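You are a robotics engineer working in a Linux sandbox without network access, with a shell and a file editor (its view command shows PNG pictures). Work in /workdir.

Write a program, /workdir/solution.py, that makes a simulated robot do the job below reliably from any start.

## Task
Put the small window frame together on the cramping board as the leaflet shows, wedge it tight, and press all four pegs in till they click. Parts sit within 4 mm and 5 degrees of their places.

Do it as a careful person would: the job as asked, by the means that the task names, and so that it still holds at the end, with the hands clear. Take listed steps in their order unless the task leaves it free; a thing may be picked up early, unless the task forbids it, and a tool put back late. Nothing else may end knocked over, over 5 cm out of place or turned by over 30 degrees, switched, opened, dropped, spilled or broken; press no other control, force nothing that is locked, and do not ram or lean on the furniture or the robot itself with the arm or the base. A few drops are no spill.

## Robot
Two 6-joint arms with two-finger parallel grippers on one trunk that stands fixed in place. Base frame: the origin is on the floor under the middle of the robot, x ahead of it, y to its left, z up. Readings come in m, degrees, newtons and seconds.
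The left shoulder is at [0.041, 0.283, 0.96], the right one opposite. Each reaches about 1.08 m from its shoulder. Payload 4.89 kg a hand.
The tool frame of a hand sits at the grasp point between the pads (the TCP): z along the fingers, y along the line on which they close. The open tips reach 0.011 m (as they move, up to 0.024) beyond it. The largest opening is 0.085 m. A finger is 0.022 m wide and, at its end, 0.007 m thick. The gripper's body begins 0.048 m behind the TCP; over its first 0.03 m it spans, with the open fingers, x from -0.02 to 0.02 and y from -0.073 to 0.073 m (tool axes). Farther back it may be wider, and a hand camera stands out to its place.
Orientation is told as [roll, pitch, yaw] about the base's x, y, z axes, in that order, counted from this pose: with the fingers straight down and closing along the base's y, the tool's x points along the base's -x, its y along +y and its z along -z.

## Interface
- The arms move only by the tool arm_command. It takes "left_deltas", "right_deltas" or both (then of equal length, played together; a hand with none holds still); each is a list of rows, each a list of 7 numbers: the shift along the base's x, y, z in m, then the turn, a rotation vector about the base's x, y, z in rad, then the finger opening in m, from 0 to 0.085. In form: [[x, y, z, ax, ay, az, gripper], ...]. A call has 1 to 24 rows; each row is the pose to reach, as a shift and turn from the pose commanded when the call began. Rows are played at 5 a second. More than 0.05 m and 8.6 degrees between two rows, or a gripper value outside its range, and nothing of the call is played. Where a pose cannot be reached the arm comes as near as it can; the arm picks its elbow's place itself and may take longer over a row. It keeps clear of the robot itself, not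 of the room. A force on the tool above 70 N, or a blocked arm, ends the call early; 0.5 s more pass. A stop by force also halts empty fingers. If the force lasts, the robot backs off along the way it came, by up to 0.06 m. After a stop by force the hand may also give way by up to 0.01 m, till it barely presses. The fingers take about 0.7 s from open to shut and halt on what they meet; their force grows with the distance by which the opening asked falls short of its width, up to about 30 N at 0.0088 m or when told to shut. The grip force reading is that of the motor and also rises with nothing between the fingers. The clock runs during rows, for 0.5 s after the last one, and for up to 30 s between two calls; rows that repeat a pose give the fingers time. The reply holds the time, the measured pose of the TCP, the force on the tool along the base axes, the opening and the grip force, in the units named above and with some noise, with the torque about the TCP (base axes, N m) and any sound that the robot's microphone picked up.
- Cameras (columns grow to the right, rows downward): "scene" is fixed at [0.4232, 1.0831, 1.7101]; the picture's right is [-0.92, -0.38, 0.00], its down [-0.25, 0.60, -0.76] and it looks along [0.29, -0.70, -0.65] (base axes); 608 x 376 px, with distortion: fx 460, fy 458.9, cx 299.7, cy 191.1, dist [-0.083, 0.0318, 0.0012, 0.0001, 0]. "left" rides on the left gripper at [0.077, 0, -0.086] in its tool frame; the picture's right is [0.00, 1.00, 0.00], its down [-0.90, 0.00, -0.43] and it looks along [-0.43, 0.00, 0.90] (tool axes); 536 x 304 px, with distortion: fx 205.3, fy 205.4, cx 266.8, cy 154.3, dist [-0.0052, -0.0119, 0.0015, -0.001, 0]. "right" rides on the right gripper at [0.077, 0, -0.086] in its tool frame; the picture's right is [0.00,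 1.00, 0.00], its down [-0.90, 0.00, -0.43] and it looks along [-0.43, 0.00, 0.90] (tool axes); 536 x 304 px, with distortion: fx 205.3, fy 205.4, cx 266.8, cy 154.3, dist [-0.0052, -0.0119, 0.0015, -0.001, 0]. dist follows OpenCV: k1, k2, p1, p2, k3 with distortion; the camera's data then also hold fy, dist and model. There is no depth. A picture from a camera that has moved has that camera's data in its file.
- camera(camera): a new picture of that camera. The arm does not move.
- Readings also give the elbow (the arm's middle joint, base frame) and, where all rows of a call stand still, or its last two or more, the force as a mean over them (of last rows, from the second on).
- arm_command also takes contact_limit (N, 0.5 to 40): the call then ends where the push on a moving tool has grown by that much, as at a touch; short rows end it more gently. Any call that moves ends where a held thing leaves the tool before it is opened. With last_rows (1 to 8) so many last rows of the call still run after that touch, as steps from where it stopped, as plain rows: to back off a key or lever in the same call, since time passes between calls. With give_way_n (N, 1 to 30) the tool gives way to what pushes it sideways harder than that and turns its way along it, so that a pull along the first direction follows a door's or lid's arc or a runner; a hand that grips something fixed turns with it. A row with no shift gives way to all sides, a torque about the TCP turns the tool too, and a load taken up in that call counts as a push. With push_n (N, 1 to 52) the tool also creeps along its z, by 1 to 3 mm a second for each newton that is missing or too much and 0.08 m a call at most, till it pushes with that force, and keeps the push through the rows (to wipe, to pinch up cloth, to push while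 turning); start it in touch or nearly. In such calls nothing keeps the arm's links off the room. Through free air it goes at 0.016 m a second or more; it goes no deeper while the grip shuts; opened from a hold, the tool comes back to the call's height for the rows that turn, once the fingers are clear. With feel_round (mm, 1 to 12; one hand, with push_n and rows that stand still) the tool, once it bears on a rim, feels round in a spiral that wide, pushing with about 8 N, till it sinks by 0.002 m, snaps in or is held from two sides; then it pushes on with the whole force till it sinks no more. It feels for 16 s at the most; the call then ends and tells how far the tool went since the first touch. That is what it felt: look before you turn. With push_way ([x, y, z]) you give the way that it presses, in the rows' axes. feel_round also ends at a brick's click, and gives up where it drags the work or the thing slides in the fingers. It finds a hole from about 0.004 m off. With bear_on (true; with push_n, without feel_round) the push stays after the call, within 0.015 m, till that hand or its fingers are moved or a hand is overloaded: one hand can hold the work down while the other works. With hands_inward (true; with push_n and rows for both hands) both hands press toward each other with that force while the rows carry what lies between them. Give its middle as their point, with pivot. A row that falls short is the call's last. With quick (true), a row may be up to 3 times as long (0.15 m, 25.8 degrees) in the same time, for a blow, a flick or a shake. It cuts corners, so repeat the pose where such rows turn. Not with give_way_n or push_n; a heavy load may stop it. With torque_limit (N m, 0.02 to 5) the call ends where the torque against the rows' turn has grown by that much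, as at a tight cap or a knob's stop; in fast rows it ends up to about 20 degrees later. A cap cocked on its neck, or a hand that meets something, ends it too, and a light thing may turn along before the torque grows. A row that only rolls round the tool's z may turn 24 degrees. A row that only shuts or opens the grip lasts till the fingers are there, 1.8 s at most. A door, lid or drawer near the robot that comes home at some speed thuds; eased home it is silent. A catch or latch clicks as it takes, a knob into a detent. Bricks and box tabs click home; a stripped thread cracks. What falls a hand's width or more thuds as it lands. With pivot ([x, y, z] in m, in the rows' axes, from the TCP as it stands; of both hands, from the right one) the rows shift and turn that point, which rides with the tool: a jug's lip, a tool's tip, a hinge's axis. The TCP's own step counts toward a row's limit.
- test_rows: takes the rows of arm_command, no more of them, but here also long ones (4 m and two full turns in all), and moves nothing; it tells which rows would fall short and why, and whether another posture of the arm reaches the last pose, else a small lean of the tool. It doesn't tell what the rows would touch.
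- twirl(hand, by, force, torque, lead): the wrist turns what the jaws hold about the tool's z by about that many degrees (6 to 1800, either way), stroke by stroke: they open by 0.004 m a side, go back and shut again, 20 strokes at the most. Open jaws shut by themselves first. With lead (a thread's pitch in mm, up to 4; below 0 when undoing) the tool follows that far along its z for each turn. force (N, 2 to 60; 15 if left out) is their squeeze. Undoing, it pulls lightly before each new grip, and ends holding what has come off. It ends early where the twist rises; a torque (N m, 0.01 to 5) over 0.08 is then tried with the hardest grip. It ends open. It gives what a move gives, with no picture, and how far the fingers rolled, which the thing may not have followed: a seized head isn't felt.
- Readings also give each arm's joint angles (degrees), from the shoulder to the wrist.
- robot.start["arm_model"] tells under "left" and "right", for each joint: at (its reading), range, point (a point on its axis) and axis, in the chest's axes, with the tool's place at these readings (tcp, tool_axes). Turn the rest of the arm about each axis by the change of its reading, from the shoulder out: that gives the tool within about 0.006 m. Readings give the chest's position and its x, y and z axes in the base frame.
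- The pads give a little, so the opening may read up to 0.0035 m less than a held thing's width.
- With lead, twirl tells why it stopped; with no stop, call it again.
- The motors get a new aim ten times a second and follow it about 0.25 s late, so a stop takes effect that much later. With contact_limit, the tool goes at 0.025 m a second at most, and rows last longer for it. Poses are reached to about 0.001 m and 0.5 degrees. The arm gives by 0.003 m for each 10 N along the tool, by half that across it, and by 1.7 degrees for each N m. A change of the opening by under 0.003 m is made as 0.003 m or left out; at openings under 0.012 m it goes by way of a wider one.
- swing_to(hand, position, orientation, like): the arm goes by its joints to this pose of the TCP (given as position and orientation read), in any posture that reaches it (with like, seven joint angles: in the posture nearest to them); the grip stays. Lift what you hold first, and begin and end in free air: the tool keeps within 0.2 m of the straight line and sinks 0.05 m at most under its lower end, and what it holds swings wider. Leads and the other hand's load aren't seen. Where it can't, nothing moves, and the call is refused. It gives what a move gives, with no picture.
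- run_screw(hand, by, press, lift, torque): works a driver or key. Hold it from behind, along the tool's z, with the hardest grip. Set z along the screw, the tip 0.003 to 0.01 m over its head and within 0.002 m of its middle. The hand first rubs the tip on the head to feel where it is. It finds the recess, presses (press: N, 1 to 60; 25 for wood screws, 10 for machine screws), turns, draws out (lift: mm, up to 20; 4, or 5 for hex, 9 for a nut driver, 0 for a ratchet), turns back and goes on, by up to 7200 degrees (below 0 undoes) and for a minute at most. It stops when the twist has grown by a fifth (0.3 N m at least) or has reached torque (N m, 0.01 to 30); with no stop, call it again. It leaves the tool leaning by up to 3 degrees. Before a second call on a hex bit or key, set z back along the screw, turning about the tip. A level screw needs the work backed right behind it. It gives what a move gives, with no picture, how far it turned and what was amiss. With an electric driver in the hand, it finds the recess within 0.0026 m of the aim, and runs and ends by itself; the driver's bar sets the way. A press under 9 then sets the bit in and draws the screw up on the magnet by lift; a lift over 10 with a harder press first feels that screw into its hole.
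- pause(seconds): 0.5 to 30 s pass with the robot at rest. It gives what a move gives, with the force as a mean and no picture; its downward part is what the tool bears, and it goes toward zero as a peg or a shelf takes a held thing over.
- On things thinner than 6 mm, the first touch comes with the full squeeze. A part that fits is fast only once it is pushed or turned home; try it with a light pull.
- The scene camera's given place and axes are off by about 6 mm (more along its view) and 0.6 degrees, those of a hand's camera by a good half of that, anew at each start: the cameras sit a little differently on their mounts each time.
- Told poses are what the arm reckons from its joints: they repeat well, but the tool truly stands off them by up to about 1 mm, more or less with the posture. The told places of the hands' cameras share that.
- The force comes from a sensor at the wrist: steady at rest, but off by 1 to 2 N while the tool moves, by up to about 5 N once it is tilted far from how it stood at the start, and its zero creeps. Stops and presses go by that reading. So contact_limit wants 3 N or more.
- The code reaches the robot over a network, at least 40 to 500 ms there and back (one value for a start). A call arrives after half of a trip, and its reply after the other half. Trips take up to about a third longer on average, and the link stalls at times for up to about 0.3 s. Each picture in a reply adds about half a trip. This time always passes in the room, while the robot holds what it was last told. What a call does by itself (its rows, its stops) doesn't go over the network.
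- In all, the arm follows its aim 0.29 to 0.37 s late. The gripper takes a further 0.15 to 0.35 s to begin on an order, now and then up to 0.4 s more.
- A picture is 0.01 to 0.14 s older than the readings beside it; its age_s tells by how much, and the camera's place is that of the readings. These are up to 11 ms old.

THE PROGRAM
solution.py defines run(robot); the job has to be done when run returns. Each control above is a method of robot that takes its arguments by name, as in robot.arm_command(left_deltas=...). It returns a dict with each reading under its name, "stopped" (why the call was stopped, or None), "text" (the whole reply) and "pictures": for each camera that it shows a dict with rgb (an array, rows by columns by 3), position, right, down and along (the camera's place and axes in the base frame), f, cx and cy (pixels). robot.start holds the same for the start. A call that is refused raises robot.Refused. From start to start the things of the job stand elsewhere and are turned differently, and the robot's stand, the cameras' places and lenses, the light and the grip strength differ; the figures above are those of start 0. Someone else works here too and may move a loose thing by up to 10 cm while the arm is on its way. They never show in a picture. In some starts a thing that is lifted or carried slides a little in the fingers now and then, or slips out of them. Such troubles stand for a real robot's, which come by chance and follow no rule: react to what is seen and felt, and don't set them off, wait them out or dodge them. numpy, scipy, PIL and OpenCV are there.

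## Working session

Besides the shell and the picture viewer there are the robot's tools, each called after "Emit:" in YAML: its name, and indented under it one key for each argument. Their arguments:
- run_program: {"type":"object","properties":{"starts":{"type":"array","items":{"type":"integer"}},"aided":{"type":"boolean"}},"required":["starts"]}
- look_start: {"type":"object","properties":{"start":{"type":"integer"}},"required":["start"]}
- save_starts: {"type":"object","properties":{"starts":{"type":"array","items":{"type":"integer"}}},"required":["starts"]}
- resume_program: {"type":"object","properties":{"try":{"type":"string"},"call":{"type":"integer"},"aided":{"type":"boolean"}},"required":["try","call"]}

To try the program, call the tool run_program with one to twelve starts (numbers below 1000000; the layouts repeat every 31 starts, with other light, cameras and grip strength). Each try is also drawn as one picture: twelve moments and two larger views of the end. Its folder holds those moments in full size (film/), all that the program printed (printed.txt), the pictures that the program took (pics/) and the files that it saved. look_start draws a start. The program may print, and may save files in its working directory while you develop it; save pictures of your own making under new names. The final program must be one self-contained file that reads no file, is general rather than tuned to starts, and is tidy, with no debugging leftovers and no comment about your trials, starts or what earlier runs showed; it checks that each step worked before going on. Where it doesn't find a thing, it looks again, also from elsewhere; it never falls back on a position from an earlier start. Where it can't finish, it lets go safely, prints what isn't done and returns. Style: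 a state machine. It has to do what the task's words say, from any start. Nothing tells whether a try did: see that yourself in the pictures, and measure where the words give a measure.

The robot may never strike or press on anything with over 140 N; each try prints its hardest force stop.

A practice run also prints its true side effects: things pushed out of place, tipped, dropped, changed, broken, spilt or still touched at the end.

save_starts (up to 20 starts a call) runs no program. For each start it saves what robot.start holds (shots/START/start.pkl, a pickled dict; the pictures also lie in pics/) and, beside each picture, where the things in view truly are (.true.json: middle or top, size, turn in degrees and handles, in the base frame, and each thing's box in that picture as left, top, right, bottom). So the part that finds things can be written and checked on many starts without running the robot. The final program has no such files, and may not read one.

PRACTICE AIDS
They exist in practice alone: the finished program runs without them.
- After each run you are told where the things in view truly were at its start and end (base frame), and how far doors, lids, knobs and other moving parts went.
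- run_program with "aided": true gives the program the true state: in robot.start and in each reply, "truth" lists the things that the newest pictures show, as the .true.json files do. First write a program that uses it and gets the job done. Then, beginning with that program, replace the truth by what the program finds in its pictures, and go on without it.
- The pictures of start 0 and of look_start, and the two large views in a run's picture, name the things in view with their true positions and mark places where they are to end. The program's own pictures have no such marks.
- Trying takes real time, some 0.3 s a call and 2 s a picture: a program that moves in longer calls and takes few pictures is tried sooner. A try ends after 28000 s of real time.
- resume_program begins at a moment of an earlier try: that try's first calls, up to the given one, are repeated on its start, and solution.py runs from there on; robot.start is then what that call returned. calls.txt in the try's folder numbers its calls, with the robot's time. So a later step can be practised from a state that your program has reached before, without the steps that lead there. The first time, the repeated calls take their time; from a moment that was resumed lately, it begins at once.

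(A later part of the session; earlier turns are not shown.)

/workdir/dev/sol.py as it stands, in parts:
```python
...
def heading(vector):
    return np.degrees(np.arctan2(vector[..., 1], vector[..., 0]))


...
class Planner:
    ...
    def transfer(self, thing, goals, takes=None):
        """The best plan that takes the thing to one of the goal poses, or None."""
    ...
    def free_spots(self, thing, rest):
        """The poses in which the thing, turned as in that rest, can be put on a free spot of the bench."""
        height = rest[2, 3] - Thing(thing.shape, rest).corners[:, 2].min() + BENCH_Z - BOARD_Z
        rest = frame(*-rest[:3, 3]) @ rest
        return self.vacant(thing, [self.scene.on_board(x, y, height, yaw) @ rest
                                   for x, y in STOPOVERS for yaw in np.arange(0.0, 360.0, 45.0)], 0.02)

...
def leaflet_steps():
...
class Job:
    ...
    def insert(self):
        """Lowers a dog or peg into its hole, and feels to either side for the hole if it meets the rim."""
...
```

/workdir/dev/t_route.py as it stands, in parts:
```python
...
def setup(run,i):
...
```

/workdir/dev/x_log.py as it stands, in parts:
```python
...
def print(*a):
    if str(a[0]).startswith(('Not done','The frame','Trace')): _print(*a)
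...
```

```bash
cd /workdir && cat src/50_scene.py
```

```text
# ---------------------------------------------------------------- what lies on the bench

STANDING = frame(pitch=-90.0)
ON_BUTT = frame(pitch=90.0)
LEANING = frame(z=0.005, pitch=-59.6)

# How each shape can rest on a flat top, and the steps in which its turn is sought.
RESTS = {
    STILE: [(frame(z=0.015), np.arange(0, 180, 3))],
    RAIL: [(frame(z=0.015), np.arange(0, 180, 5))],
    BLOCK: [(frame(z=0.012), np.arange(0, 180, 5))],
    WEDGE: [(frame(z=0.012), np.arange(0, 360, 8))],
    DOG: [(frame(z=0.03) @ STANDING, [0]), (frame(z=0.012), np.arange(0, 360, 12))],
}
# How a part that has fallen may lie besides: on its side.
ON_SIDE = {STILE: [(frame(z=0.02, roll=roll), np.arange(0, 180, 3)) for roll in (90.0, -90.0)],
           RAIL: [(frame(z=0.022, roll=90.0), np.arange(0, 180, 5))],
           WEDGE: [(frame(z=0.01, pitch=-4.57, roll=90.0), np.arange(0, 360, 8))]}
# The range of each shape's redness, counted from that of the grey board.
REDNESS = {STILE: (0.04, 0.7), RAIL: (0.04, 0.7), BLOCK: (-0.07, 0.13),
           WEDGE: (-0.12, 0.25), DOG: (-0.06, 0.1), PEG: (0.0, 0.4)}
# The holes in which a thing may stand: its shape, what they are in, their places, and the height of its middle.
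SOCKETS = [(PEG, BLOCK, BLOCK_HOLES, 0.021), (PEG, STILE, STILE_HOLES, 0.015), (DOG, BOARD, DOG_HOLES, 0.01)]
CONTENTS = {STILE: 2, RAIL: 2, BLOCK: 1, PEG: 4, WEDGE: 2, DOG: 2}

# The heights at which things come to lie: on the bench, on the board and on the frame.
LEVELS = (BENCH_Z, BOARD_Z, BOARD_Z + 0.029)
# In the board's frame: the part of the bench that is in reach, the bench top, the post and the work further left.
REACH = np.array([[-0.2, -0.56], [0.48, 0.76]])
BENCH = box(-0.2, 0.49, -0.54, 1.3, -0.2, BENCH_Z - BOARD_Z)
POST = np.array([box(-0.348, -0.317, -0.8, -0.572, -0.5, 0.25), box(-0.328, -0.2, -0.8, -0.626, -0.5, 1.2)])
OTHER_WORK = np.array([box(-0.105, -0.025, 0.67, 0.75, -0.03, 0.15), box(-0.02, 0.5, 0.74, 1.3, -0.03, 0.25)])


def redness_range(thing):
    """The top of a standing dog mirrors the light, and may look bluer than its side."""
    return (-0.17, 0.13) if thing.shape is DOG and thing.upright else REDNESS[thing.shape]


def outline_from_above(shape, rest):
    """The edge samples that the resting shape shows from straight above, and their directions."""
    index = shape.edges_seen_from(carry(inv(rest), 5 * UP))
    points = carry(rest, shape.points[index])
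    shown = ~Thing(shape, rest).hides(points, 5 * UP) & (points[:, 2] > 0.8 * rest[2, 3])
    _, spaced = np.unique(np.round(points[shown, :2] / 0.004), axis=0, return_index=True)
    return points[shown][spaced], shape.tangents[index[shown][spaced]] @ rest[:3, :3].T


def edge_filters(outline, tangents, yaw):
    """The pair of filters that matches the turned outline to a map of doubled angles."""
    half = int(norm(outline[:, :2], axis=1).max() / CELL) + 2
    columns, rows = np.round(carry(frame(yaw=yaw), outline)[:, :2] / CELL).astype(int).T + half
    doubled = 2 * np.radians(heading(tangents) + yaw + 90.0)
    filters = np.zeros((2, 2 * half + 1, 2 * half + 1), np.float32)
    np.add.at(filters, (slice(None), rows, columns), np.array([np.cos(doubled), np.sin(doubled)]) / len(outline))
    return filters


def board_in(view):
    """The board, found by its pair of dog holes, or None."""
    points = lattice(0.5, 1.1, -0.5, 0.6, BOARD_Z)
    pixels = view.project(points)
    light = sample(view.colour, pixels)[..., 1]
    depth = cv2.morphologyEx(light, cv2.MORPH_BLACKHAT, np.ones((13, 13)))
    depth = cv2.GaussianBlur(np.minimum(depth, 1.0), (0, 0), 2.2) * sample(view.free, pixels)
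    peaks = (depth > 0.3) & (depth == cv2.dilate(depth, np.ones((11, 11))))
    spots = points[peaks][np.argsort(-depth[peaks])[:25]]
    best, best_share = None, 0.75
    for left, right in itertools.permutations(spots, 2):
        yaw = wrap(heading(left - right) - 90.0)
        if abs(norm(left - right) - 2 * DOG_HOLES[0][1]) < 0.012 and abs(yaw) < 30.0:
            board = Thing(BOARD, frame(*(left + right) / 2, yaw) @ frame(-DOG_HOLES[0][0]))
            fit(board, [view], [], ROUGHLY_AT_REST, reaches=(2.5, 2.0, 1.5, 1.0))
            share, shown = support(board, [view], [])
            if share > best_share and shown > 0.4:
                best, best_share = Thing(BOARD, frame(*board.middle[:2], BOARD_Z, heading(board.pose[:3, 0]))), share
    return best


def leaflet_in(views, board):
    """The leaflet that leans behind the board, found by its white margin, or None."""
    rim = np.array([(0.0, y, 0.0) for y in np.linspace(-0.2, 0.2, 12)]
                   + [(x, y, 0.0) for x in np.linspace(0.01, 0.13, 6) for y in (-0.21, 0.21)])
    inward = np.where(rim[:, :1] == 0.0, [0.007, 0.0, 0.0], rim * [0.0, -0.007 / 0.21, 0.0])
    feet = level(np.transpose(combinations(np.arange(0.16, 0.34, 0.007), np.arange(-0.24, 0.24, 0.01))), BENCH_Z - BOARD_Z)
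    tried = []
    for yaw in np.arange(-20.0, 21.0, 2.5):
        inner, outer = (carry(board.pose, feet[:, None] + carry(frame(yaw=yaw) @ LEANING, rim + way * inward)) for way in (1, -1))
        score = np.zeros(len(feet))
        for view in views:
            inside, outside = view.project(inner), view.project(outer)
            step = sample(view.colour, inside)[..., 1] - sample(view.colour, outside)[..., 1]
            score += (np.clip(step, -0.6, 0.6) * sample(view.free, inside) * sample(view.free, outside)).sum(1)
        tried.append((score.max(), Thing(LEAFLET, board.pose @ frame(*feet[score.argmax()], yaw) @ LEANING)))
    leaflet = max(tried, key=lambda each: each[0])[1]
    fit(leaflet, views, [board], ROUGHLY_AT_REST)
    share, _ = support(leaflet, views, [board])
    return leaflet if share > 0.6 else None


def overlap(thing, other):
    if clearance(thing.boxes, other.boxes) > 1e-6:
        return False
    return other.hides(carry(thing.pose, thing.shape.inside), thing.middle + 1e-6).mean() > 0.1


class Scene:
    """The board and the things round it, as far as they have been seen."""

    def __init__(self, board):
        self.board, self.surveyed = board, board.pose
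        self.things, self.phantoms, self.lost = [], [], []
        self.last_loss = board.middle

    def all(self, shape):
        return [thing for thing in self.things if thing.shape is shape]

    def others(self, *these):
        return [thing for thing in [self.board, *self.things] if thing not in these]

    def missing(self):
        return [shape for shape, count in CONTENTS.items() if len(self.all(shape)) < count]

    def on_board(self, x=0.0, y=0.0, z=0.0, yaw=0.0):
        return self.board.pose @ frame(x, y, z, yaw)

    def is_in_the_way(self, thing):
        """Whether the thing lies on the board or on another part."""
        return not self.host(thing) and self.floor(carry(thing.pose, thing.shape.points), thing).max() > BENCH_Z

    def floor(self, points, *except_these):
        """The height of the highest top under each point."""
        boxes = np.vstack([thing.boxes for thing in self.others(*except_these)])
        tops = boxes[:, 2, 3] + abs(boxes[:, 2, :3]).sum(1)
        points = points[..., None, :]
        local = (inv(boxes[:, :3, :3])[..., :2] @ (points - boxes[:, :3, 3])[..., :2, None])[..., 0]
        return np.where((abs(local).max(-1) < 1.0) & (tops < points[..., 2]), tops, BENCH_Z).max(-1)

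    def settle(self, thing):
        """Lets the thing down on to what lies under it; tells whether it then lies level."""
        sway = 0.0 if thing.upright else 0.3
        if thing.shape in ROUND and abs(thing.axis[2]) > 0.99:
            thing.pose = frame(*thing.middle, pitch=-90.0 * np.sign(thing.axis[2]))
        for _ in range(3):
            axes = frame(*thing.middle, heading(thing.axis))
            points = carry(inv(axes) @ thing.pose, thing.shape.points)
            points[:, :2] *= 1.0 - 0.006 / np.ptp(points[:, :2], axis=0)
            points[:, 1] *= thing.shape not in ROUND
            gaps = thing.middle[2] + points[:, 2] - self.floor(carry(axes, points * [1, 1, 0]) + 0.05 * UP, thing)
            rise, pitch, roll = linprog([1.0, 0.0, 0.0], np.c_[-np.ones(len(points)), points[:, 0], -points[:, 1]], gaps,
                                        bounds=[(None, None), (-sway, sway), np.array([-sway, sway]) * (thing.shape not in ROUND)]).x
            thing.pose = axes @ frame(z=rise, pitch=np.degrees(pitch), roll=np.degrees(roll)) @ inv(axes) @ thing.pose
            if abs(pitch) + abs(roll) < 0.002:
                break
        return thing.upright or abs(thing.axis[2]) < 0.01 and (thing.shape in ROUND or abs(thing.pose[2, :3]).max() > 0.9999)

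    def lay(self, thing, views):
        """Fits a loose thing to the views, level or propped up as the things under it allow."""
        others = self.others(thing)
        fit(thing, views, others, AT_REST if self.settle(thing) else PROPPED, reaches=(6.0, 4.0, 2.5))
        seen = thing.pose
        if self.settle(thing):
            fit(thing, views, others, AT_REST, reaches=(2.5, 1.5, 1.0))
        else:
            thing.pose = seen
            fit(thing, views, others, PROPPED)

    def post(self):
        return self.board.pose @ POST

    def obstacles(self, *except_these, post=True):
        return np.vstack([self.board.pose @ np.vstack([[BENCH], OTHER_WORK])] + [self.post()] * post
                         + [thing.boxes for thing in self.others(*except_these)])

    def host(self, thing):
        """The thing in whose hole this one stands, if any."""
        if thing.upright:
            foot = thing.middle - 0.02 * thing.axis
            return next((other for other in self.others(thing) if other.hides(foot[None], foot + 1e-6)[0]), None)

    def move(self, thing, pose):
        for guest in [other for other in self.things if self.host(other) is thing]:
            guest.pose = pose @ inv(thing.pose) @ guest.pose
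        thing.pose = pose

    def forget(self, thing):
        if not thing.is_fast:
            guests = [other for other in self.things if self.host(other) is thing]
            self.things = [other for other in self.things if other is not thing and other not in guests]
            self.lost += [*guests, thing]
            self.last_loss = thing.middle

    def likeness(self, thing, views):
        """How well the views bear out a thing that is not yet known; at least two of them have to show it."""
        others, (low, high) = self.others(), redness_range(thing)
        shares, shown = np.array([support(thing, [view], others) for view in views]).T
        colours = [(view.colour_of(carry(thing.pose, thing.shape.inside), others), view.hand.grey) for view in views]
        redness = [colour[0] - grey[0] for colour, grey in colours if colour is not None]
        if ((shares > 0.4) & (shown > 0.2)).sum() < 2 or shown.max() < 0.33 or redness and not low < np.median(redness) < high:
            return 0.0
        doubts = sum(other.shape is thing.shape and norm(other.middle - thing.middle) < 0.015 for other in self.phantoms)
        return np.average(shares, weights=shown) - 0.1 * doubts

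    def align(self, view):
        """Shifts the scene by the little that this arm, in this posture, sees the board off its place."""
        seen = Thing(BOARD, self.surveyed)
        fit(seen, [view], self.things, FIXED, reaches=(2.0, 1.5, 1.0))
        shift = seen.pose @ inv(self.board.pose)
        for thing in self.others(view.hand.held):
            thing.pose = shift @ thing.pose

    def locate(self, thing, views, widely=False):
        """The thing as the views show it, near where it was last seen."""
        others, spread, steps, trials = self.others(thing), AT_REST, [0.0], []
        if self.host(thing):
            spread = IN_A_HOLE + [0.0, 0.0, 0.003 * any(view.steepness(thing) < 0.92 for view in views), 0.0, 0.0, 0.0]
        elif widely and support(thing, views, others)[1] > 0.45:
            steps += [0.011, -0.011]
        for shift in itertools.product(steps, steps, [0.0]):
            trial = Thing(thing.shape, frame(*carry(frame(yaw=heading(thing.axis)), shift)) @ thing.pose)
            fit(trial, views, others, spread, reaches=(3.0, 2.0, 1.5, 1.0))
            trials.append((support(trial, views, others)[0] - any(shift) * (0.12 if thing.shape in ROUND else 0.04), trial))
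        return max(trials, key=lambda each: each[0])[1]

    def refresh(self, view, *targets):
        """Measures the targets, follows what has moved and forgets what is gone; returns the things it saw."""
        if view.can_place(self.board):
            self.align(view)
        seen = []
        for thing in sorted(self.things, key=lambda each: each.shape in ROUND):
            if thing.shape is LEAFLET or thing is view.hand.held or thing not in self.things or not view.can_place(thing):
                continue
            others, trial = self.others(thing), self.locate(thing, [view], thing in targets and not thing.is_fast)
            share, shown = support(trial, [view], others)
            thing.note = round(float(share), 2), round(shown, 2)
            if share > 0.55 and shown > 0.2:
                if thing in targets or not self.host(thing) and share > support(thing, [view], others)[0] + 0.1:
                    self.move(thing, trial.pose)
                seen.append(thing)
            elif share < 0.35 and shown > (0.33 if thing.upright else 0.5):
                self.forget(thing)
        return seen

    def recall(self, views):
        """Takes back the lost things that the views show to be about where they were."""
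        for thing in reversed(self.lost):
            thing.pose = self.locate(thing, views, True).pose
            thing.note = round(self.likeness(thing, views), 2)
            if thing.shape in self.missing() and self.likeness(thing, views) > (0.55 if self.host(thing) else 0.8):
                self.things.append(thing)
        self.lost = []

    def complete(self, views, spot=None):
        """Seeks what is missing on the whole bench, or round that spot and on top of other things too; returns its finds."""
        known, region, levels = len(self.things), REACH + self.board.middle[:2], LEVELS[:1]
        if spot is not None:
            region, levels = np.clip(spot[:2] + [[-0.22], [0.22]], *region), LEVELS
            views = [view for view in views if norm((view.eye - spot)[:2]) < 0.35]
        for shape in CONTENTS if len(views) > 1 else ():
            if shape in self.missing():
                self.admit(self.standing(shape, views))
            while shape in self.missing() and self.admit(self.stray_pegs(views, region) if shape is PEG
                                                         else self.lying(shape, views, region, levels)):
                pass
        return self.things[known:]

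    def admit(self, candidates):
        """Takes in the likeliest of the candidates, as far as they are missing; tells whether there was any."""
        known = len(self.things)
        for share, thing in sorted(candidates, key=lambda each: -each[0]):
            thing.note = round(float(share), 2)
            rivals = self.all(thing.shape) if self.host(thing) else self.others()
            if share > 0.62 and thing.shape in self.missing() and not any(overlap(thing, other) for other in rivals):
                self.things.append(thing)
        return len(self.things) > known

    def standing(self, shape, views):
        """A thing of that shape in each hole that takes one, with its likeness."""
        for guest, host_shape, places, height in SOCKETS:
            for host, (x, y) in itertools.product(self.others(), places):
                if guest is shape and host.shape is host_shape:
                    thing = self.locate(Thing(shape, host.pose @ frame(x, y, height) @ STANDING), views)
                    yield self.likeness(thing, views), thing

    def stray_pegs(self, views, region):
        """Pegs at any slant, wherever several views agree on their yellow wood, with their likeness."""
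        layers = np.array([lattice(*region.T.ravel(), z) for z in np.arange(BENCH_Z + 0.003, 0.835, 0.003)])
        wood, seen = np.sum([view.peg_wood(np.vstack(layers), self.things) for view in views], 0)
        weights = ((wood / np.maximum(seen, 2.0)) ** 4).reshape(layers.shape[:3])
        lumps, count = ndimage.label(weights > 0.25)
        masses = ndimage.sum(weights, lumps, np.arange(count) + 1)
        for lump in np.argsort(-masses)[:6]:
            points, mass = layers[lumps == lump + 1], weights[lumps == lump + 1]
            if masses[lump] > 30.0:
                spread = np.cov(points.T, aweights=mass)
                for axis in np.linalg.eigh(spread)[1][:, -1], np.r_[np.linalg.eigh(spread[:2, :2])[1][:, -1], 0.0]:
                    pose = frame(*np.average(points, 0, mass), heading(axis), -np.degrees(np.arcsin(axis[2])))
                    yield from self.refits(Thing(PEG, pose), views)

    def refits(self, thing, views):
        """The thing fitted to the views both as it would settle and as it may be caught up, with its likeness."""
        for turn, is_caught in itertools.product((0.0, 180.0) if thing.shape is PEG else (0.0,), (False, True)):
            trial = Thing(thing.shape, thing.pose @ frame(yaw=turn))
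            if is_caught:
                fit(trial, views, self.others(), LOOSE, reaches=(6.0, 4.0, 2.5, 1.5, 1.0))
            else:
                self.lay(trial, views)
            share = self.likeness(trial, views) - 0.08 * is_caught
            if thing.shape is PEG:
                share += 0.14 * ramp(taper(trial, views, self.others()), -0.0015, 0.0015)
            yield share, trial

    def lying(self, shape, views, region, levels):
        """Things of that shape wherever the views hint at one, with their likeness."""
        rests = RESTS[shape] + ON_SIDE.get(shape, []) * (len(levels) > 1)
        for (rest, yaws), floor in itertools.product(rests, levels):
            for pose in itertools.islice(self.proposals(shape, views, rest, yaws, floor, region), 12):
                for turn in (0,) if shape is RAIL or len(yaws) == 1 else (0, 180):
                    thing = Thing(shape, frame(*pose[:3, 3], turn) @ frame(*-pose[:3, 3]) @ pose)
                    self.lay(thing, views)
                    yield self.likeness(thing, views), thing

    def proposals(self, shape, views, rest, yaws, floor, region):
        """Free places at which the views show the shape's outline, the likeliest first."""
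        outline, tangents = outline_from_above(shape, rest)
        points = lattice(*region.T.ravel(), floor + np.median(outline[:, 2]))
        maps = [view.level_map(points, self.others()) for view in views]
        fused = np.float32(sum(layers * weight for layers, weight in maps) / (1.0 + sum(weight for _, weight in maps)))
        scores = np.array([sum(cv2.filter2D(fused[..., i], -1, kernel)
                               for i, kernel in enumerate(edge_filters(outline, tangents, yaw))) for yaw in yaws])
        redness = cv2.GaussianBlur(fused[..., 2], (0, 0), 1.0)
        least, _ = redness_range(Thing(shape, rest))
        best = scores.max(0) * ramp(redness, least - 0.08, least)
        peaks = np.argwhere((best > 0.1) & (best == cv2.dilate(best, np.ones((7, 7)))))
        for row, column in sorted(peaks, key=lambda cell: -best[tuple(cell)]):
            x, y, _ = points[row, column]
            pose = frame(x, y, floor, yaws[scores[:, row, column].argmax()]) @ rest
            thing = Thing(shape, pose)
            self.settle(thing)
            if abs(thing.middle[2] - pose[2, 3]) < 0.017:
                yield pose
```

```bash
cd /workdir && cat src/40_vision.py; cat dev/t_route.py; cat dev/x_drop.py; cat dev/x_log.py
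```

```text
# ---------------------------------------------------------------- vision

CELL = 0.002                                    # the size of a cell in the maps of the bench

# How freely a fit may shift and turn a thing.
AT_REST = np.array([0.01, 0.01, 1e-6, 1e-4, 1e-4, 10.0])
ROUGHLY_AT_REST = np.array([0.01, 0.01, 0.003, 0.5, 0.5, 10.0])
LOOSE = np.array([0.01, 0.01, 0.01, 15.0, 15.0, 15.0])
PROPPED = np.array([0.01, 0.01, 0.005, 5.0, 5.0, 10.0])
IN_A_HOLE = np.array([0.0005, 0.0005, 1e-6, 1e-4, 1e-4, 1e-4])
IN_THE_JAWS = np.array([0.002, 0.002, 1e-6, 1e-4, 1e-4, 1.0])
FIXED = np.array([0.001, 0.001, 1e-6, 1e-4, 1e-4, 0.15])
IN_HAND = np.array([0.0002, 0.0002, 0.003, 0.3, 3.0, 1.0])


def lattice(x0, x1, y0, y1, z):
    """The points of a map, with x running along its rows and y down its columns."""
    x, y = np.meshgrid(np.arange(x0, x1, CELL), np.arange(y0, y1, CELL))
    return np.stack([x, y, np.full(x.shape, z)], -1)


def hull(pixels):
    """The convex outline of the pixels, in eighths of a pixel."""
    return cv2.convexHull(np.round(np.clip(pixels, -2000, 2000) * 8).astype(np.int32))


def paint(image, pixels, value, grow=0):
    cv2.fillConvexPoly(image, hull(pixels), value, shift=3)
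    cv2.polylines(image, [hull(pixels)], True, value, 2 * grow + 1, shift=3)


def sample(image, pixels):
    pixels = pixels.astype(np.float32)
    return cv2.remap(image, pixels[..., 0], pixels[..., 1], cv2.INTER_LINEAR)


def camera_frame(picture):
    result = frame(*picture["position"])
    result[:3, :3] = Rotation.from_matrix(np.array([picture["right"], picture["down"], picture["along"]]).T).as_matrix()
    return result


class View:
    """A picture from a hand's camera, placed by that hand's present calibration."""

    def __init__(self, hand, picture, tool, opening):
        self.hand, self.picture, self.tool, self.opening = hand, picture, tool, opening
        self.told = camera_frame(picture)
        red, green, blue = cv2.split(cv2.GaussianBlur(np.asarray(picture["rgb"], np.float32), (0, 0), 0.6) + 6.0)
        self.tone = cv2.merge([(red + green + blue) / 3, 2.0 * (red - green), green - blue])
        self.colour = cv2.GaussianBlur(cv2.merge([np.log(red / green), np.log(green), np.log(green / blue)]), (0, 0), 0.7)
        slope = norm(np.dstack([cv2.Sobel(self.tone, cv2.CV_32F, *way) / 8 for way in ((1, 0), (0, 1))]), axis=2)
        slope /= cv2.blur(self.tone[..., 0], (7, 7)) + 25.0
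        self.grain = cv2.medianBlur(np.uint8(np.minimum(1500 * slope, 255)), 41) / np.float32(1500)
        self.settle()

    def settle(self):
        """Takes over the hand's calibration and blanks out the hand's own fingers."""
        self.camera = self.told @ self.hand.mount
        self.eye = self.camera[:3, 3]
        self.free = np.zeros(self.tone.shape[:2], np.uint8)
        self.free[3:-3, 3:-3] = 1
        for piece in self.tool @ gripper_boxes(self.opening)[:7]:
            paint(self.free, self.project(carry(piece, CUBE)), 0, 2 if self.hand.calibrated else 10)

    def project(self, points, camera=None):
        camera = self.camera if camera is None else camera
        local = (points - camera[:3, 3]) @ camera[:3, :3]
        depth = np.maximum(local[..., 2], 1e-3)
        x, y = local[..., 0] / depth, local[..., 1] / depth
        k1, k2, p1, p2, k3 = self.picture.get("dist", [0.0] * 5)
        r2 = np.minimum(x * x + y * y, 3.0)
        scale = 1 + r2 * (k1 + r2 * (k2 + r2 * k3)) + 2 * np.clip(p1 * y + p2 * x, -0.02, 0.02)
        return np.stack([self.picture["f"] * (x * scale + p2 * r2) + self.picture["cx"],
                         self.picture.get("fy", self.picture["f"]) * (y * scale + p1 * r2) + self.picture["cy"]], -1)

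    def steepness(self, thing):
        """The sine of the angle at which the camera looks down on the thing."""
        return unit(self.eye - thing.middle)[2]

    def can_place(self, thing):
        """Whether the thing is near, and not seen at so flat an angle that its place would be vague."""
        return norm(thing.corners - self.eye, axis=1).min() < 0.33 and (thing.upright or self.steepness(thing) > 0.42)

    def shows(self, points, things):
        """Which points are in the picture and hidden neither by the fingers nor by the things."""
        shown = sample(self.free, self.project(points)[None])[0] > 0 if len(points) else np.zeros(0, bool)
        for thing in things:
            if shown.any():
                shown[shown] = ~thing.hides(points[shown], self.eye)
        return shown

    def colour_of(self, points, things=()):
        """The median redness, log brightness and yellowness at the points, or None if none shows."""
        shown = self.shows(points, things)
        return np.median(sample(self.colour, self.project(points[shown])[None])[0], 0) if shown.any() else None

    def peg_wood(self, points, things):
        """How much the picture has a peg's colour at each point, and whether it could show a new peg there."""
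        red, _, yellow = cv2.split(cv2.GaussianBlur(self.colour, (0, 0), 0.8) - self.hand.grey)
        wood = ramp(yellow, 0.12, 0.22) * ramp(yellow - red, -0.01, 0.05) * ramp(red, 0.02, 0.08)
        free, pixels = self.free.copy(), self.project(points)
        for thing in things:
            if thing.shape in (PEG, WEDGE, LEAFLET):
                paint(free, self.project(thing.corners), 0, 2)
        return sample(wood * free, pixels), sample(free, pixels)

    def level_map(self, points, things):
        """A map of new edges, as doubled angles, and of the redness; also how well each cell is seen."""
        pixels, height = self.project(points), points[0, 0, 2]
        tone = sample(self.tone, pixels)
        across, down = (cv2.Sobel(tone, cv2.CV_32F, *way) / (8 * tone[..., :1] + 200.0) for way in ((1, 0), (0, 1)))
        doubled = np.dstack([(across ** 2 - down ** 2).sum(-1), 2 * (across * down).sum(-1)])
        slope = np.sqrt(norm(doubled, axis=-1))
        strength = ramp(slope, 0.008, 0.04) * slope / (cv2.dilate(slope, np.ones((3, 3))) + 1e-6)
        free = self.free.copy()
        for corners in (carry(thing.pose, corners) for thing in things for corners in thing.shape.corners):
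            cv2.polylines(free, [hull(self.project(corners))], True, 0, 3, shift=3)
            if corners[:, 2].max() > height:
                paint(free, self.project(np.maximum(corners, [-9.0, -9.0, height])), 0)
        return (np.dstack([unit(doubled) * strength[..., None], sample(self.colour, pixels)[..., 0] - self.hand.grey[0]]),
                sample(free, pixels)[..., None] / ((points - self.eye) ** 2).sum(-1, keepdims=True) ** 1.5)

    def visible_edges(self, thing, others):
        index = thing.shape.edges_seen_from(carry(inv(thing.pose), self.eye))
        return index[self.shows(carry(thing.pose, thing.shape.points[index]), [thing, *others])]

    def match(self, thing, index, reach):
        """Seeks the picture's edge across each sampled edge: its normal, place, miss and clarity.

        A lying dog is as grey as the bench, so its edges need not stand out from the grain.
        """
        points = carry(thing.pose, thing.shape.points[index])
        pixels = self.project(points)
        along = unit(self.project(points + 0.001 * thing.shape.tangents[index] @ thing.pose[:3, :3].T) - pixels)
        normals = along[:, ::-1] * [1, -1]
        steps = np.arange(-2 * reach - 1.5, 2 * reach + 1.6, 0.5)
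        line = pixels[:, None] + normals[:, None] * steps[:, None]
        left, middle, right = (sample(self.tone, line + aside * along[:, None]) for aside in (-1.0, 0.0, 1.0))
        profile = (left + middle + right) / 3
        light = profile[..., 0].mean(1, keepdims=True) + 25.0
        slope, aslant = norm(profile[:, 2:] - profile[:, :-2], axis=2) / light, norm(left - right, axis=2)[:, 2:-2] / (2 * light)
        before, here, after = slope[:, :-2], slope[:, 1:-1], slope[:, 2:]
        peaks = (here >= before) & (here > after) & (sample(self.free, line[:, 2:-2]) > 0)
        misses = steps[2:-2] + 0.25 * (before - after) / np.minimum(before + after - 2 * here, -1e-6)
        grain = sample(self.grain, pixels[:, None]) + 0.002
        clarity = peaks * ramp(here, 0.01, 0.03)
        if thing.shape is not DOG or thing.upright:
            clarity = np.minimum(clarity, ramp(here / grain, 1.2, 2.4)) * ramp(aslant / (here + 1e-6), 0.9, 0.45)
        merit = (clarity + 0.1) * peaks * np.minimum(here, 0.12) * np.exp(-0.5 * (misses / reach) ** 2)
        best = np.arange(len(index)), merit.argmax(1)
        miss = np.where(peaks[best], misses[best], 0.0)
        return normals, (normals * pixels).sum(1) + miss, miss, clarity[best]


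def solve(misses, weights, spread, change, slack):
    """Robust least squares for the change that cancels the misses, with a prior of that spread."""
    for _ in range(3):
        now = misses(change)
        slopes = np.stack([(misses(change + step) - now) / 0.01 for step in np.diag(spread) * 0.01], 1)
        trust = weights / (1 + (now / slack) ** 2) / 0.7 ** 2
        curvature = slopes.T @ (slopes * trust[:, None]) + np.eye(len(spread))
        change = change - spread * np.linalg.solve(curvature, slopes.T @ (trust * now) + change / spread)
    return change


def fit(thing, views, others, spread=AT_REST, axes=None, reaches=(4.0, 2.5, 1.5, 1.0)):
    """Moves the thing till its edges lie on those in the views; spread is its freedom along the axes."""
    start = thing.pose
    axes = frame(*thing.middle) if axes is None else axes
    rest, change = inv(axes) @ start, np.zeros(6)
    seen = [(view, view.visible_edges(thing, others)) for view in views]
    seen = [(view, index) for view, index in seen if len(index) >= 6]
    for reach in reaches if seen else ():
        found = [(view, thing.shape.points[index], *view.match(thing, index, reach)) for view, index in seen]

        def misses(trial):
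            pose = axes @ nudge(trial) @ rest
            return np.concatenate([(view.project(carry(pose, points)) * normals).sum(1) - places
                                   for view, points, normals, places, _, _ in found])

        change = solve(misses, np.concatenate([each[-1] for each in found]), spread, change, 0.6 * reach)
        thing.pose = axes @ nudge(change) @ rest


def support(thing, views, others):
    """The share of the thing's visible edges that the views bear out, and how much of it they show.

    The sides of a long thing still match when it has slid along, so its ends and holes have to match
    as well. The dull steel of a dog never stands out all round, so less is asked of it.
    """
    shape, hits, edges, shown = thing.shape, [np.zeros(0)], [np.zeros(0, int)], 0.0
    for view in views:
        index = view.visible_edges(thing, others)
        if len(index) >= 6:
            _, _, miss, clarity = view.match(thing, index, 1.0)
            hits.append(clarity * ramp(abs(miss), 1.8, 1.0))
            edges.append(index)
            shown = max(shown, len(index) / len(shape.edges_seen_from(carry(inv(thing.pose), view.eye))))
    hits, edges = np.concatenate(hits), np.concatenate(edges)
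    weights, crosswise = 1.0 + shape.is_rim[edges], shape.is_crosswise[edges]
    share = (hits @ weights) / max(weights.sum(), 1.0)
    if shape in LONG and crosswise.sum() >= 8:
        share = min(share, hits[crosswise].mean() + 0.17)
    if shape is DOG:
        share = share / 0.8 if thing.upright else (share - 0.2) / 0.7
    return share, shown


def taper(peg, views, others):
    """By how much the views show the peg to be thinner at its tip than at its head."""
    dowel, sums = Thing(DOWEL, peg.pose), np.zeros((2, 2))
    for view in views:
        index = view.visible_edges(dowel, others)
        index = index[DOWEL.is_smooth[index] & (abs(abs(DOWEL.points[index, 0]) - 0.0215) < 0.002)]
        if len(index):
            normals, places, _, clarity = view.match(dowel, index, 1.5)
            middles = carry(peg.pose, DOWEL.points[index] * [1, 0, 0])
            radii = abs(places - (normals * view.project(middles)).sum(1)) * norm(view.eye - middles, axis=1) / view.picture["f"]
            at_head = (DOWEL.points[index, 0] > 0).astype(int)
            np.add.at(sums, at_head, np.c_[2 * radii * clarity, clarity])
    return np.diff(sums[:, 0] / sums[:, 1])[0] if sums[:, 1].min() > 2.0 else 0.0


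def calibrate(hand, views, board, others):
    """Finds how the camera sits on its mount, together with the place of the board."""
    spread = np.array([0.003, 0.003, 0.003, 0.4, 0.4, 0.4, 0.01, 0.01, 1.0])
    start, change = board.pose, np.zeros(9)
    for reach in (5.0, 4.0, 3.0, 2.0, 1.5, 1.0, 1.0):
        seen = [(view, view.visible_edges(board, others)) for view in views]
        found = [(view, BOARD.points[index], *view.match(board, index, reach), 1 + 2 * BOARD.is_rim[index])
                 for view, index in seen if len(index)]

        def misses(trial):
            mount, pose = nudge(trial[:6]), start @ frame(trial[6], trial[7], yaw=trial[8])
            return np.concatenate([(view.project(carry(pose, points), view.told @ mount) * normals).sum(1) - places
                                   for view, points, normals, places, _, _, _ in found])

        change = solve(misses, np.concatenate([each[-2] * each[-1] for each in found]), spread, change, 0.4 * reach)
        hand.mount, board.pose = nudge(change[:6]), start @ frame(change[6], change[7], yaw=change[8])
        hand.calibrated = reach <= 2.0
        for view in views:
            view.settle()
    top = carry(board.pose, level(np.transpose(combinations(*[np.linspace(-0.1, 0.1, 12)] * 2)), 0.0))
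    hand.grey = np.median([colour for colour in (view.colour_of(top, others) for view in views) if colour is not None], 0)


from ds import *
def setup(run,i):
    log=load('/workdir/runs/'+run); v,sc=at(log,i,True)
    s=start_of(run); arms=[Arm(Rob(s%31),n) for n in('left','right')]
    for a in arms:
        mine=a.name==log[i]['hand']
        a.tool=v.tool if mine else tool_frames(a.home); a.aim=a.pose=a.unwound(tool_poses(a.tool))
        a.width=a.opening=v.opening if mine else OPEN
        if mine: me=a
    return log,v,sc,arms,me,Planner(sc,arms)
def why(pl,arm,goal,z=None):
    low = pl.scene.obstacles(arm.held, post=False); load = arm.grasp @ arm.held.shape.boxes if arm.held else None
    oth=[o for o in pl.arms if o is not arm][0]
    goal=arm.unwound(goal)
    for h in (0,.02,.05,.1,.15):
        zz=max(min(arm.aim[2],goal[2]),0 if arm.held else OVER_ALL)+h
        P=path_through([np.r_[p[:2],max(p[2],zz),p[3:]] for p in (arm.aim,goal)],.015,6.)
        po=Posture(arm.side,tool_frames(P))
        print(round(zz,3),'stretch',np.round([po.stretch[0],po.stretch.max(),po.stretch[-1]],3),'twist',np.round([po.twist[0],po.twist.max(),po.twist[-1]]),
          *[(n,np.round(1000*pl.room(arm,P,arm.opening,o,load)[[0,-1]]),round(1000*pl.room(arm,P,arm.opening,o,load).min())) for n,o in (('low',low),('post',pl.scene.post()),('arm',oth.boxes(oth.pose)))])
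if __name__=='__main__':
    log,v,sc,arms,me,pl=setup('016_start16',53)
    dog=[d for d in sc.all(DOG) if not d.upright][0]
    hole=sc.board.pose@leaflet_steps()[5].place
    p=pl.transfer(dog,likenesses(DOG,hole)); print(p.arm.name,np.round(p.start,3),np.round(p.end,3),np.round(me.aim,3))
    axis = tool_frames(p.start)[:3, 2]
    lookout = shifted(p.start, -axis * max(0.05, (p.start[2] - OVER_ALL) / axis[2])); why(pl,p.arm,lookout)
    for run,i,end in (('016_start6',66,[0.701, -0.198, 0.793, 69.965, 10.0, -0.0]),('016_start7',76,[0.707, -0.287, 0.794, -108.036, 25.0, 0.0]),('016_start7',80,[0.707, -0.287, 0.793, -108.005, 25.049, 0.058])):
        log,v,sc,arms,me,pl=setup(run,i); print(run,me.name,np.round(me.aim,3))
        me.held=min(sc.all(WEDGE),key=lambda t:norm(t.middle-me.aim[:3])); me.grasp=inv(me.tool)@me.held.pose; me.aim=shifted(me.aim,.02*UP)
        why(pl,me,shifted(end,.018*UP))
_DROP=dict(p={'stile':0,'rail':0,'wedge':0,'dog':0,'peg':.5},left=None,n=0)
_carry=Job.carry_over
def _c(self,hover):
    if 'rng' not in _DROP: _DROP['rng']=np.random.default_rng(int(abs(self.arms[0].robot.start['pictures']['left']['rgb'].astype(int).sum())))
    rng=_DROP['rng']; arm=self.plan.arm
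    if rng.random()<_DROP['p'][arm.held.shape.name] and self.step.tries<4:
        _DROP['left']=rng.uniform(0.05,0.95)*(norm((self.plan.end-arm.aim)[:2])+.06)
    try: return _carry(self,hover)
    finally: _DROP['left']=None
Job.carry_over=_c
_cmd=Arm.command
def _command(self,rows,**o):
    if _DROP['left'] is not None and self.held:
        rows=np.array(rows); gone=np.cumsum(norm(np.diff(np.vstack([np.zeros(6),rows])[:,:3],axis=0),axis=1))
        if gone[-1]<_DROP['left']: _DROP['left']-=gone[-1]
        else:
            k=int(np.searchsorted(gone,_DROP['left'])); _DROP['left']=None
            rows=rows[:k+3]
            rep=self.robot.arm_command(**{self.name+'_deltas':[[*map(float,r),self.opening if i<k else min(OPEN,self.width+.008)] for i,r in enumerate(rows)]})
            self.read(rep); self.aim=self.pose; self.opening=min(OPEN,self.width); at=self.held.middle.copy(); low=self.held.corners[:,2].min()
            self.robot.pause(seconds=3.0)
            tr=self.robot.camera(camera='scene').get('truth') or []
            known=[t for t in _JOB[0].scene.things if t is not self.held]
            new=[(t['name'],t['centre'],t['yaw'],t['tilt']) for t in tr if self.held.shape.name in t['name'] and not any(norm(o.middle-t['centre'])<.006 for o in known)]
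            b=inv(_JOB[0].scene.board.pose)
            _say('  DROP',self.held.shape.name,np.round(carry(b,at),3),'bottom',round(low,3),'->',[(np.round(carry(b,c),3).tolist(),y,t) for _,c,y,t in new])
            raise Trouble('the part slipped from the fingers')
    return _cmd(self,rows,**o)
Arm.command=_command
import pickle as _pk, time as _tm, traceback as _tb
_LOG=[]; _TXT=[]; _JOB=[]
class _Spy:
    def __init__(s,r): s.r=r; s.start=r.start; s.time=r.start['time']; s.truth=r.start.get('truth'); s.n=0
    def __getattr__(s,k):
        f=getattr(s.r,k)
        def g(**kw):
            rep=f(**kw); s.n+=1; s.time=rep.get('time',s.time); s.last=rep
            if k=='camera': s.truth=rep.get('truth')
            else:
                h=[l for l in rep['text'].splitlines() if l.startswith('heard')]
                if h or (rep['stopped'] and 'as much as was asked' not in rep['stopped']): _say('  !',h,(rep['stopped'] or '')[:90])
            return rep
        return g
def _say(*w):
    r=_JOB[0].arms[0].robot
    _TXT.append(f"[{r.n} {r.time:.0f}s] "+' '.join(str(x.tolist()) if isinstance(x,np.ndarray) else str(x) for x in w))
_look=Arm.look
def _logged(self):
    v=_look(self); sc=_JOB[0].scene
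    _LOG.append(dict(hand=self.name,picture={k:x for k,x in v.picture.items() if k!='rgb'},tool=v.tool,opening=v.opening,truth=self.robot.truth,time=self.robot.time,mount=self.mount,grey=self.grey,n=self.robot.n,
       things=sc and [(t.shape.name,t.pose,t is self.held) for t in sc.others()],surveyed=sc and sc.surveyed))
    return v
Arm.look=_logged
_refresh=Scene.refresh
def _lr(self,view,*a):
    before=list(self.things); seen=_refresh(self,view,*a)
    _LOG[-1]['after']=[(t.shape.name,t.pose,t is view.hand.held) for t in self.others()]
    for t in before:
        if t not in self.things: _say('  lost',t.shape.name,np.round(t.middle,3),getattr(t,'note',None),'pic',len(_LOG)-1)
    for t in self.things:
        if t not in before: _say('  found',t.shape.name,np.round(t.middle,3),np.round(t.axis,2),getattr(t,'note',None),'pic',len(_LOG)-1)
    return seen
Scene.refresh=_lr
_complete=Scene.complete
def _lc(self,views,*a):
    before=list(self.things); res=_complete(self,views,*a)
    for t in self.things:
        if t not in before: _say('  found',t.shape.name,np.round(t.middle,3),np.round(t.axis,2),getattr(t,'note',None),'pic',len(_LOG)-1)
    return res
Scene.complete=_lc
_recall=Scene.recall
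def _lrc(self,views):
    L=list(self.lost); _recall(self,views)
    for t in L: _say('  recall',t.shape.name,np.round(t.middle,3),t.note,t in self.things)
Scene.recall=_lrc
Job.note=lambda self,*w:_say('  ',*w)
def _wrap(name):
    f=getattr(Job,name)
    def g(self):
        if name!='choose':
            m=self.step and self.part and self.step.misfit(self.part,self.scene.board)
            _say(name,self.step and self.step.name,*((np.round(m[0]*1000,1),round(m[1],1)) if m and name not in('put_down','insert','search','recover') else ()),'pic',len(_LOG))
        try: return f(self)
        except Trouble as e: _say('  TROUBLE',e); raise
    g.__name__=name; setattr(Job,name,g)
for _n in 'find_board survey search choose bring put_down insert square_up slide_in drive_wedge press_in recover finish drag inspect'.split():
    if hasattr(Job,_n): _wrap(_n)
_print=print
def print(*a):
    if str(a[0]).startswith(('Not done','The frame','Trace')): _print(*a)
def run(robot):
    j=Job(_Spy(robot)); _JOB.append(j)
    try: j.run()
    except Exception: print(_tb.format_exc()); _say(_tb.format_exc())
    if j.scene: _say('end',[(s.name,np.round(s.misfit(j.part_at(s),j.scene.board)[0]*1000,1).tolist()) for s in j.steps if j.part_at(s)],'cpu',round(_tm.process_time()))
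    _pk.dump(_LOG,open('log.pkl','wb')); open('trace.txt','w').write('\n'.join(_TXT)+'\n')
```

```bash
cd /workdir/dev && export OMP_NUM_THREADS=1 && cat > /tmp/b.py <<'E'
import sys,re; sys.path.insert(0,'/workdir/dev')
from t_route import *
np.set_printoptions(suppress=True,linewidth=200,precision=3)
def show(p): return p and (p.arm.name,round(float(p.cost),1),p.start,p.end,p.goal[:3,3])
log,v,sc,arms,me,pl=setup('021_start62',69)
w=[d for d in sc.all(WEDGE) if d.on_side][0]; st=leaflet_steps()[7]
print(w.pose)
takes={a:pl.takes(a,w) for a in arms}
for a in arms: print(a.name,len(takes[a][0])); print(np.c_[takes[a][0],takes[a][1],takes[a][3]][:5])
spots=pl.free_spots(w,ON_BUTT); print(len(spots))
flat=pl.free_spots(w,np.eye(4)); print(len(flat))
for s in spots[:16]:
    t=time.time(); f=pl.transfer(w,[s],takes); print(s[:3,3],heading(s[:3,1]),show(f),time.time()-t)
lying=w.pose
for s in spots[:8]:
    w.pose=s; t=time.time(); tk={a:pl.takes(a,w) for a in arms}; f=pl.transfer(w,flat,tk); print([len(x[0]) for x in tk.values()],show(f),time.time()-t)
E
python /tmp/b.py
```

```text
[[ 0.597 -0.142 -0.789  0.747]
 [-0.799 -0.02  -0.601  0.323]
 [ 0.069  0.99  -0.126  0.749]
 [ 0.     0.     0.     1.   ]]
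left 388
[[  0.759   0.302   0.774 -52.729   0.      7.238   0.024   0.722]
 [  0.752   0.311   0.774 -52.729   0.      7.238   0.024   0.772]
 [  0.758   0.303   0.775 -52.729   5.      7.238   0.024   0.918]
 [  0.759   0.302   0.774 127.271   0.     -7.238   0.024   0.96 ]
 [  0.76    0.3     0.775 -52.729  -5.      7.238   0.024   0.978]]
right 0
[]
62
53
[0.703 0.289 0.79 ] 90.03151853660312 ('left', 6.4, array([  0.754,   0.309,   0.771, -52.729,  35.   ,   7.238]), array([  0.703,   0.31 ,   0.774,  90.032, -59.015,   0.   ]), array([0.703, 0.289, 0.79 ])) 0.01154637336730957
[0.703 0.289 0.79 ] 135.03151853660313 ('left', 6.7, array([  0.754,   0.309,   0.771, -52.729,  35.   ,   7.238]), array([  0.688,   0.303,   0.774, 135.032, -59.015,   0.   ]), array([0.703, 0.289, 0.79 ])) 0.011056661605834961
[0.703 0.289 0.79 ] -179.9684814633969 ('left', 6.6, array([  0.754,   0.309,   0.771, 127.271, -35.   ,  -7.238]), array([ 0.682,  0.289,  0.774,  0.032, 59.015, -0.   ]), array([0.703, 0.289, 0.79 ])) 0.008865833282470703
[0.703 0.289 0.79 ] -134.96848146339693 ('left', 6.8, array([  0.753,   0.31 ,   0.77 , -52.729,  40.   ,   7.238]), array([   0.688,    0.274,    0.775, -134.968,  -54.015,    0.   ]), array([0.703, 0.289, 0.79 ])) 0.011980056762695312
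[0.703 0.289 0.79 ] -89.9684814633969 ('left', 8.2, array([  0.738,   0.33 ,   0.77 , -52.729,  45.   ,   7.238]), array([  0.703,   0.267,   0.8  , -89.968, -49.015,  -0.   ]), array([0.703, 0.289, 0.79 ])) 0.013625860214233398
[0.703 0.289 0.79 ] -44.96848146339688 ('left', 7.7, array([  0.745,   0.321,   0.769, 127.271, -50.   ,  -7.238]), array([  0.717,   0.275,   0.789, 135.032,  44.015,   0.   ]), array([0.703, 0.289, 0.79 ])) 0.012582063674926758
[0.703 0.289 0.79 ] 0.031518536603100986 ('left', 6.7, array([  0.753,   0.311,   0.77 , -52.729,  45.   ,   7.238]), array([  0.723,   0.289,   0.776,   0.032, -49.015,  -0.   ]), array([0.703, 0.289, 0.79 ])) 0.0061686038970947266
[0.703 0.289 0.79 ] 45.031518536603095 ('left', 6.4, array([  0.754,   0.309,   0.771, -52.729,  35.   ,   7.238]), array([  0.718,   0.304,   0.774,  45.032, -59.015,  -0.   ]), array([0.703, 0.289, 0.79 ])) 0.010852813720703125
[0.803 0.289 0.79 ] 90.03151853660312 ('left', 6.5, array([  0.753,   0.31 ,   0.77 , -52.729,  40.   ,   7.238]), array([  0.803,   0.309,   0.775,  90.032, -54.015,   0.   ]), array([0.803, 0.289, 0.79 ])) 0.01106715202331543
[0.803 0.289 0.79 ] 135.03151853660313 ('left', 6.7, array([  0.754,   0.309,   0.771, -52.729,  35.   ,   7.238]), array([  0.788,   0.304,   0.774, 135.032, -59.015,   0.   ]), array([0.803, 0.289, 0.79 ])) 0.010966062545776367
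[0.803 0.289 0.79 ] -179.9684814633969 ('left', 7.0, array([  0.745,   0.321,   0.77 , 127.271, -45.   ,  -7.238]), array([ 0.782,  0.289,  0.788,  0.032, 49.015, -0.   ]), array([0.803, 0.289, 0.79 ])) 0.008839130401611328
[0.803 0.289 0.79 ] -134.96848146339693 ('left', 7.4, array([  0.745,   0.321,   0.769, 127.271, -50.   ,  -7.238]), array([ 0.789,  0.275,  0.789, 45.032, 44.015, -0.   ]), array([0.803, 0.289, 0.79 ])) 0.013273477554321289
[0.803 0.289 0.79 ] -89.9684814633969 ('left', 8.2, array([  0.738,   0.33 ,   0.77 , -52.729,  45.   ,   7.238]), array([  0.803,   0.267,   0.8  , -89.968, -49.015,  -0.   ]), array([0.803, 0.289, 0.79 ])) 0.012948274612426758
[0.803 0.289 0.79 ] -44.96848146339688 None 0.005789756774902344
[0.803 0.289 0.79 ] 0.031518536603100986 None 0.0025217533111572266
[0.803 0.289 0.79 ] 45.031518536603095 ('left', 7.8, array([  0.752,   0.313,   0.768, 127.271, -55.   ,  -7.238]), array([   0.816,    0.301,    0.778, -134.968,   39.015,    0.   ]), array([0.803, 0.289, 0.79 ])) 0.007208824157714844
[297, 153] None 0.6149089336395264
[413, 40] None 0.8176994323730469
[290, 154] None 0.8416686058044434
[413, 44] None 0.7895071506500244
[297, 153] None 0.9569573402404785
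[413, 40] None 0.9697520732879639
[290, 154] None 0.9539837837219238
[413, 44] None 0.7263004779815674
```

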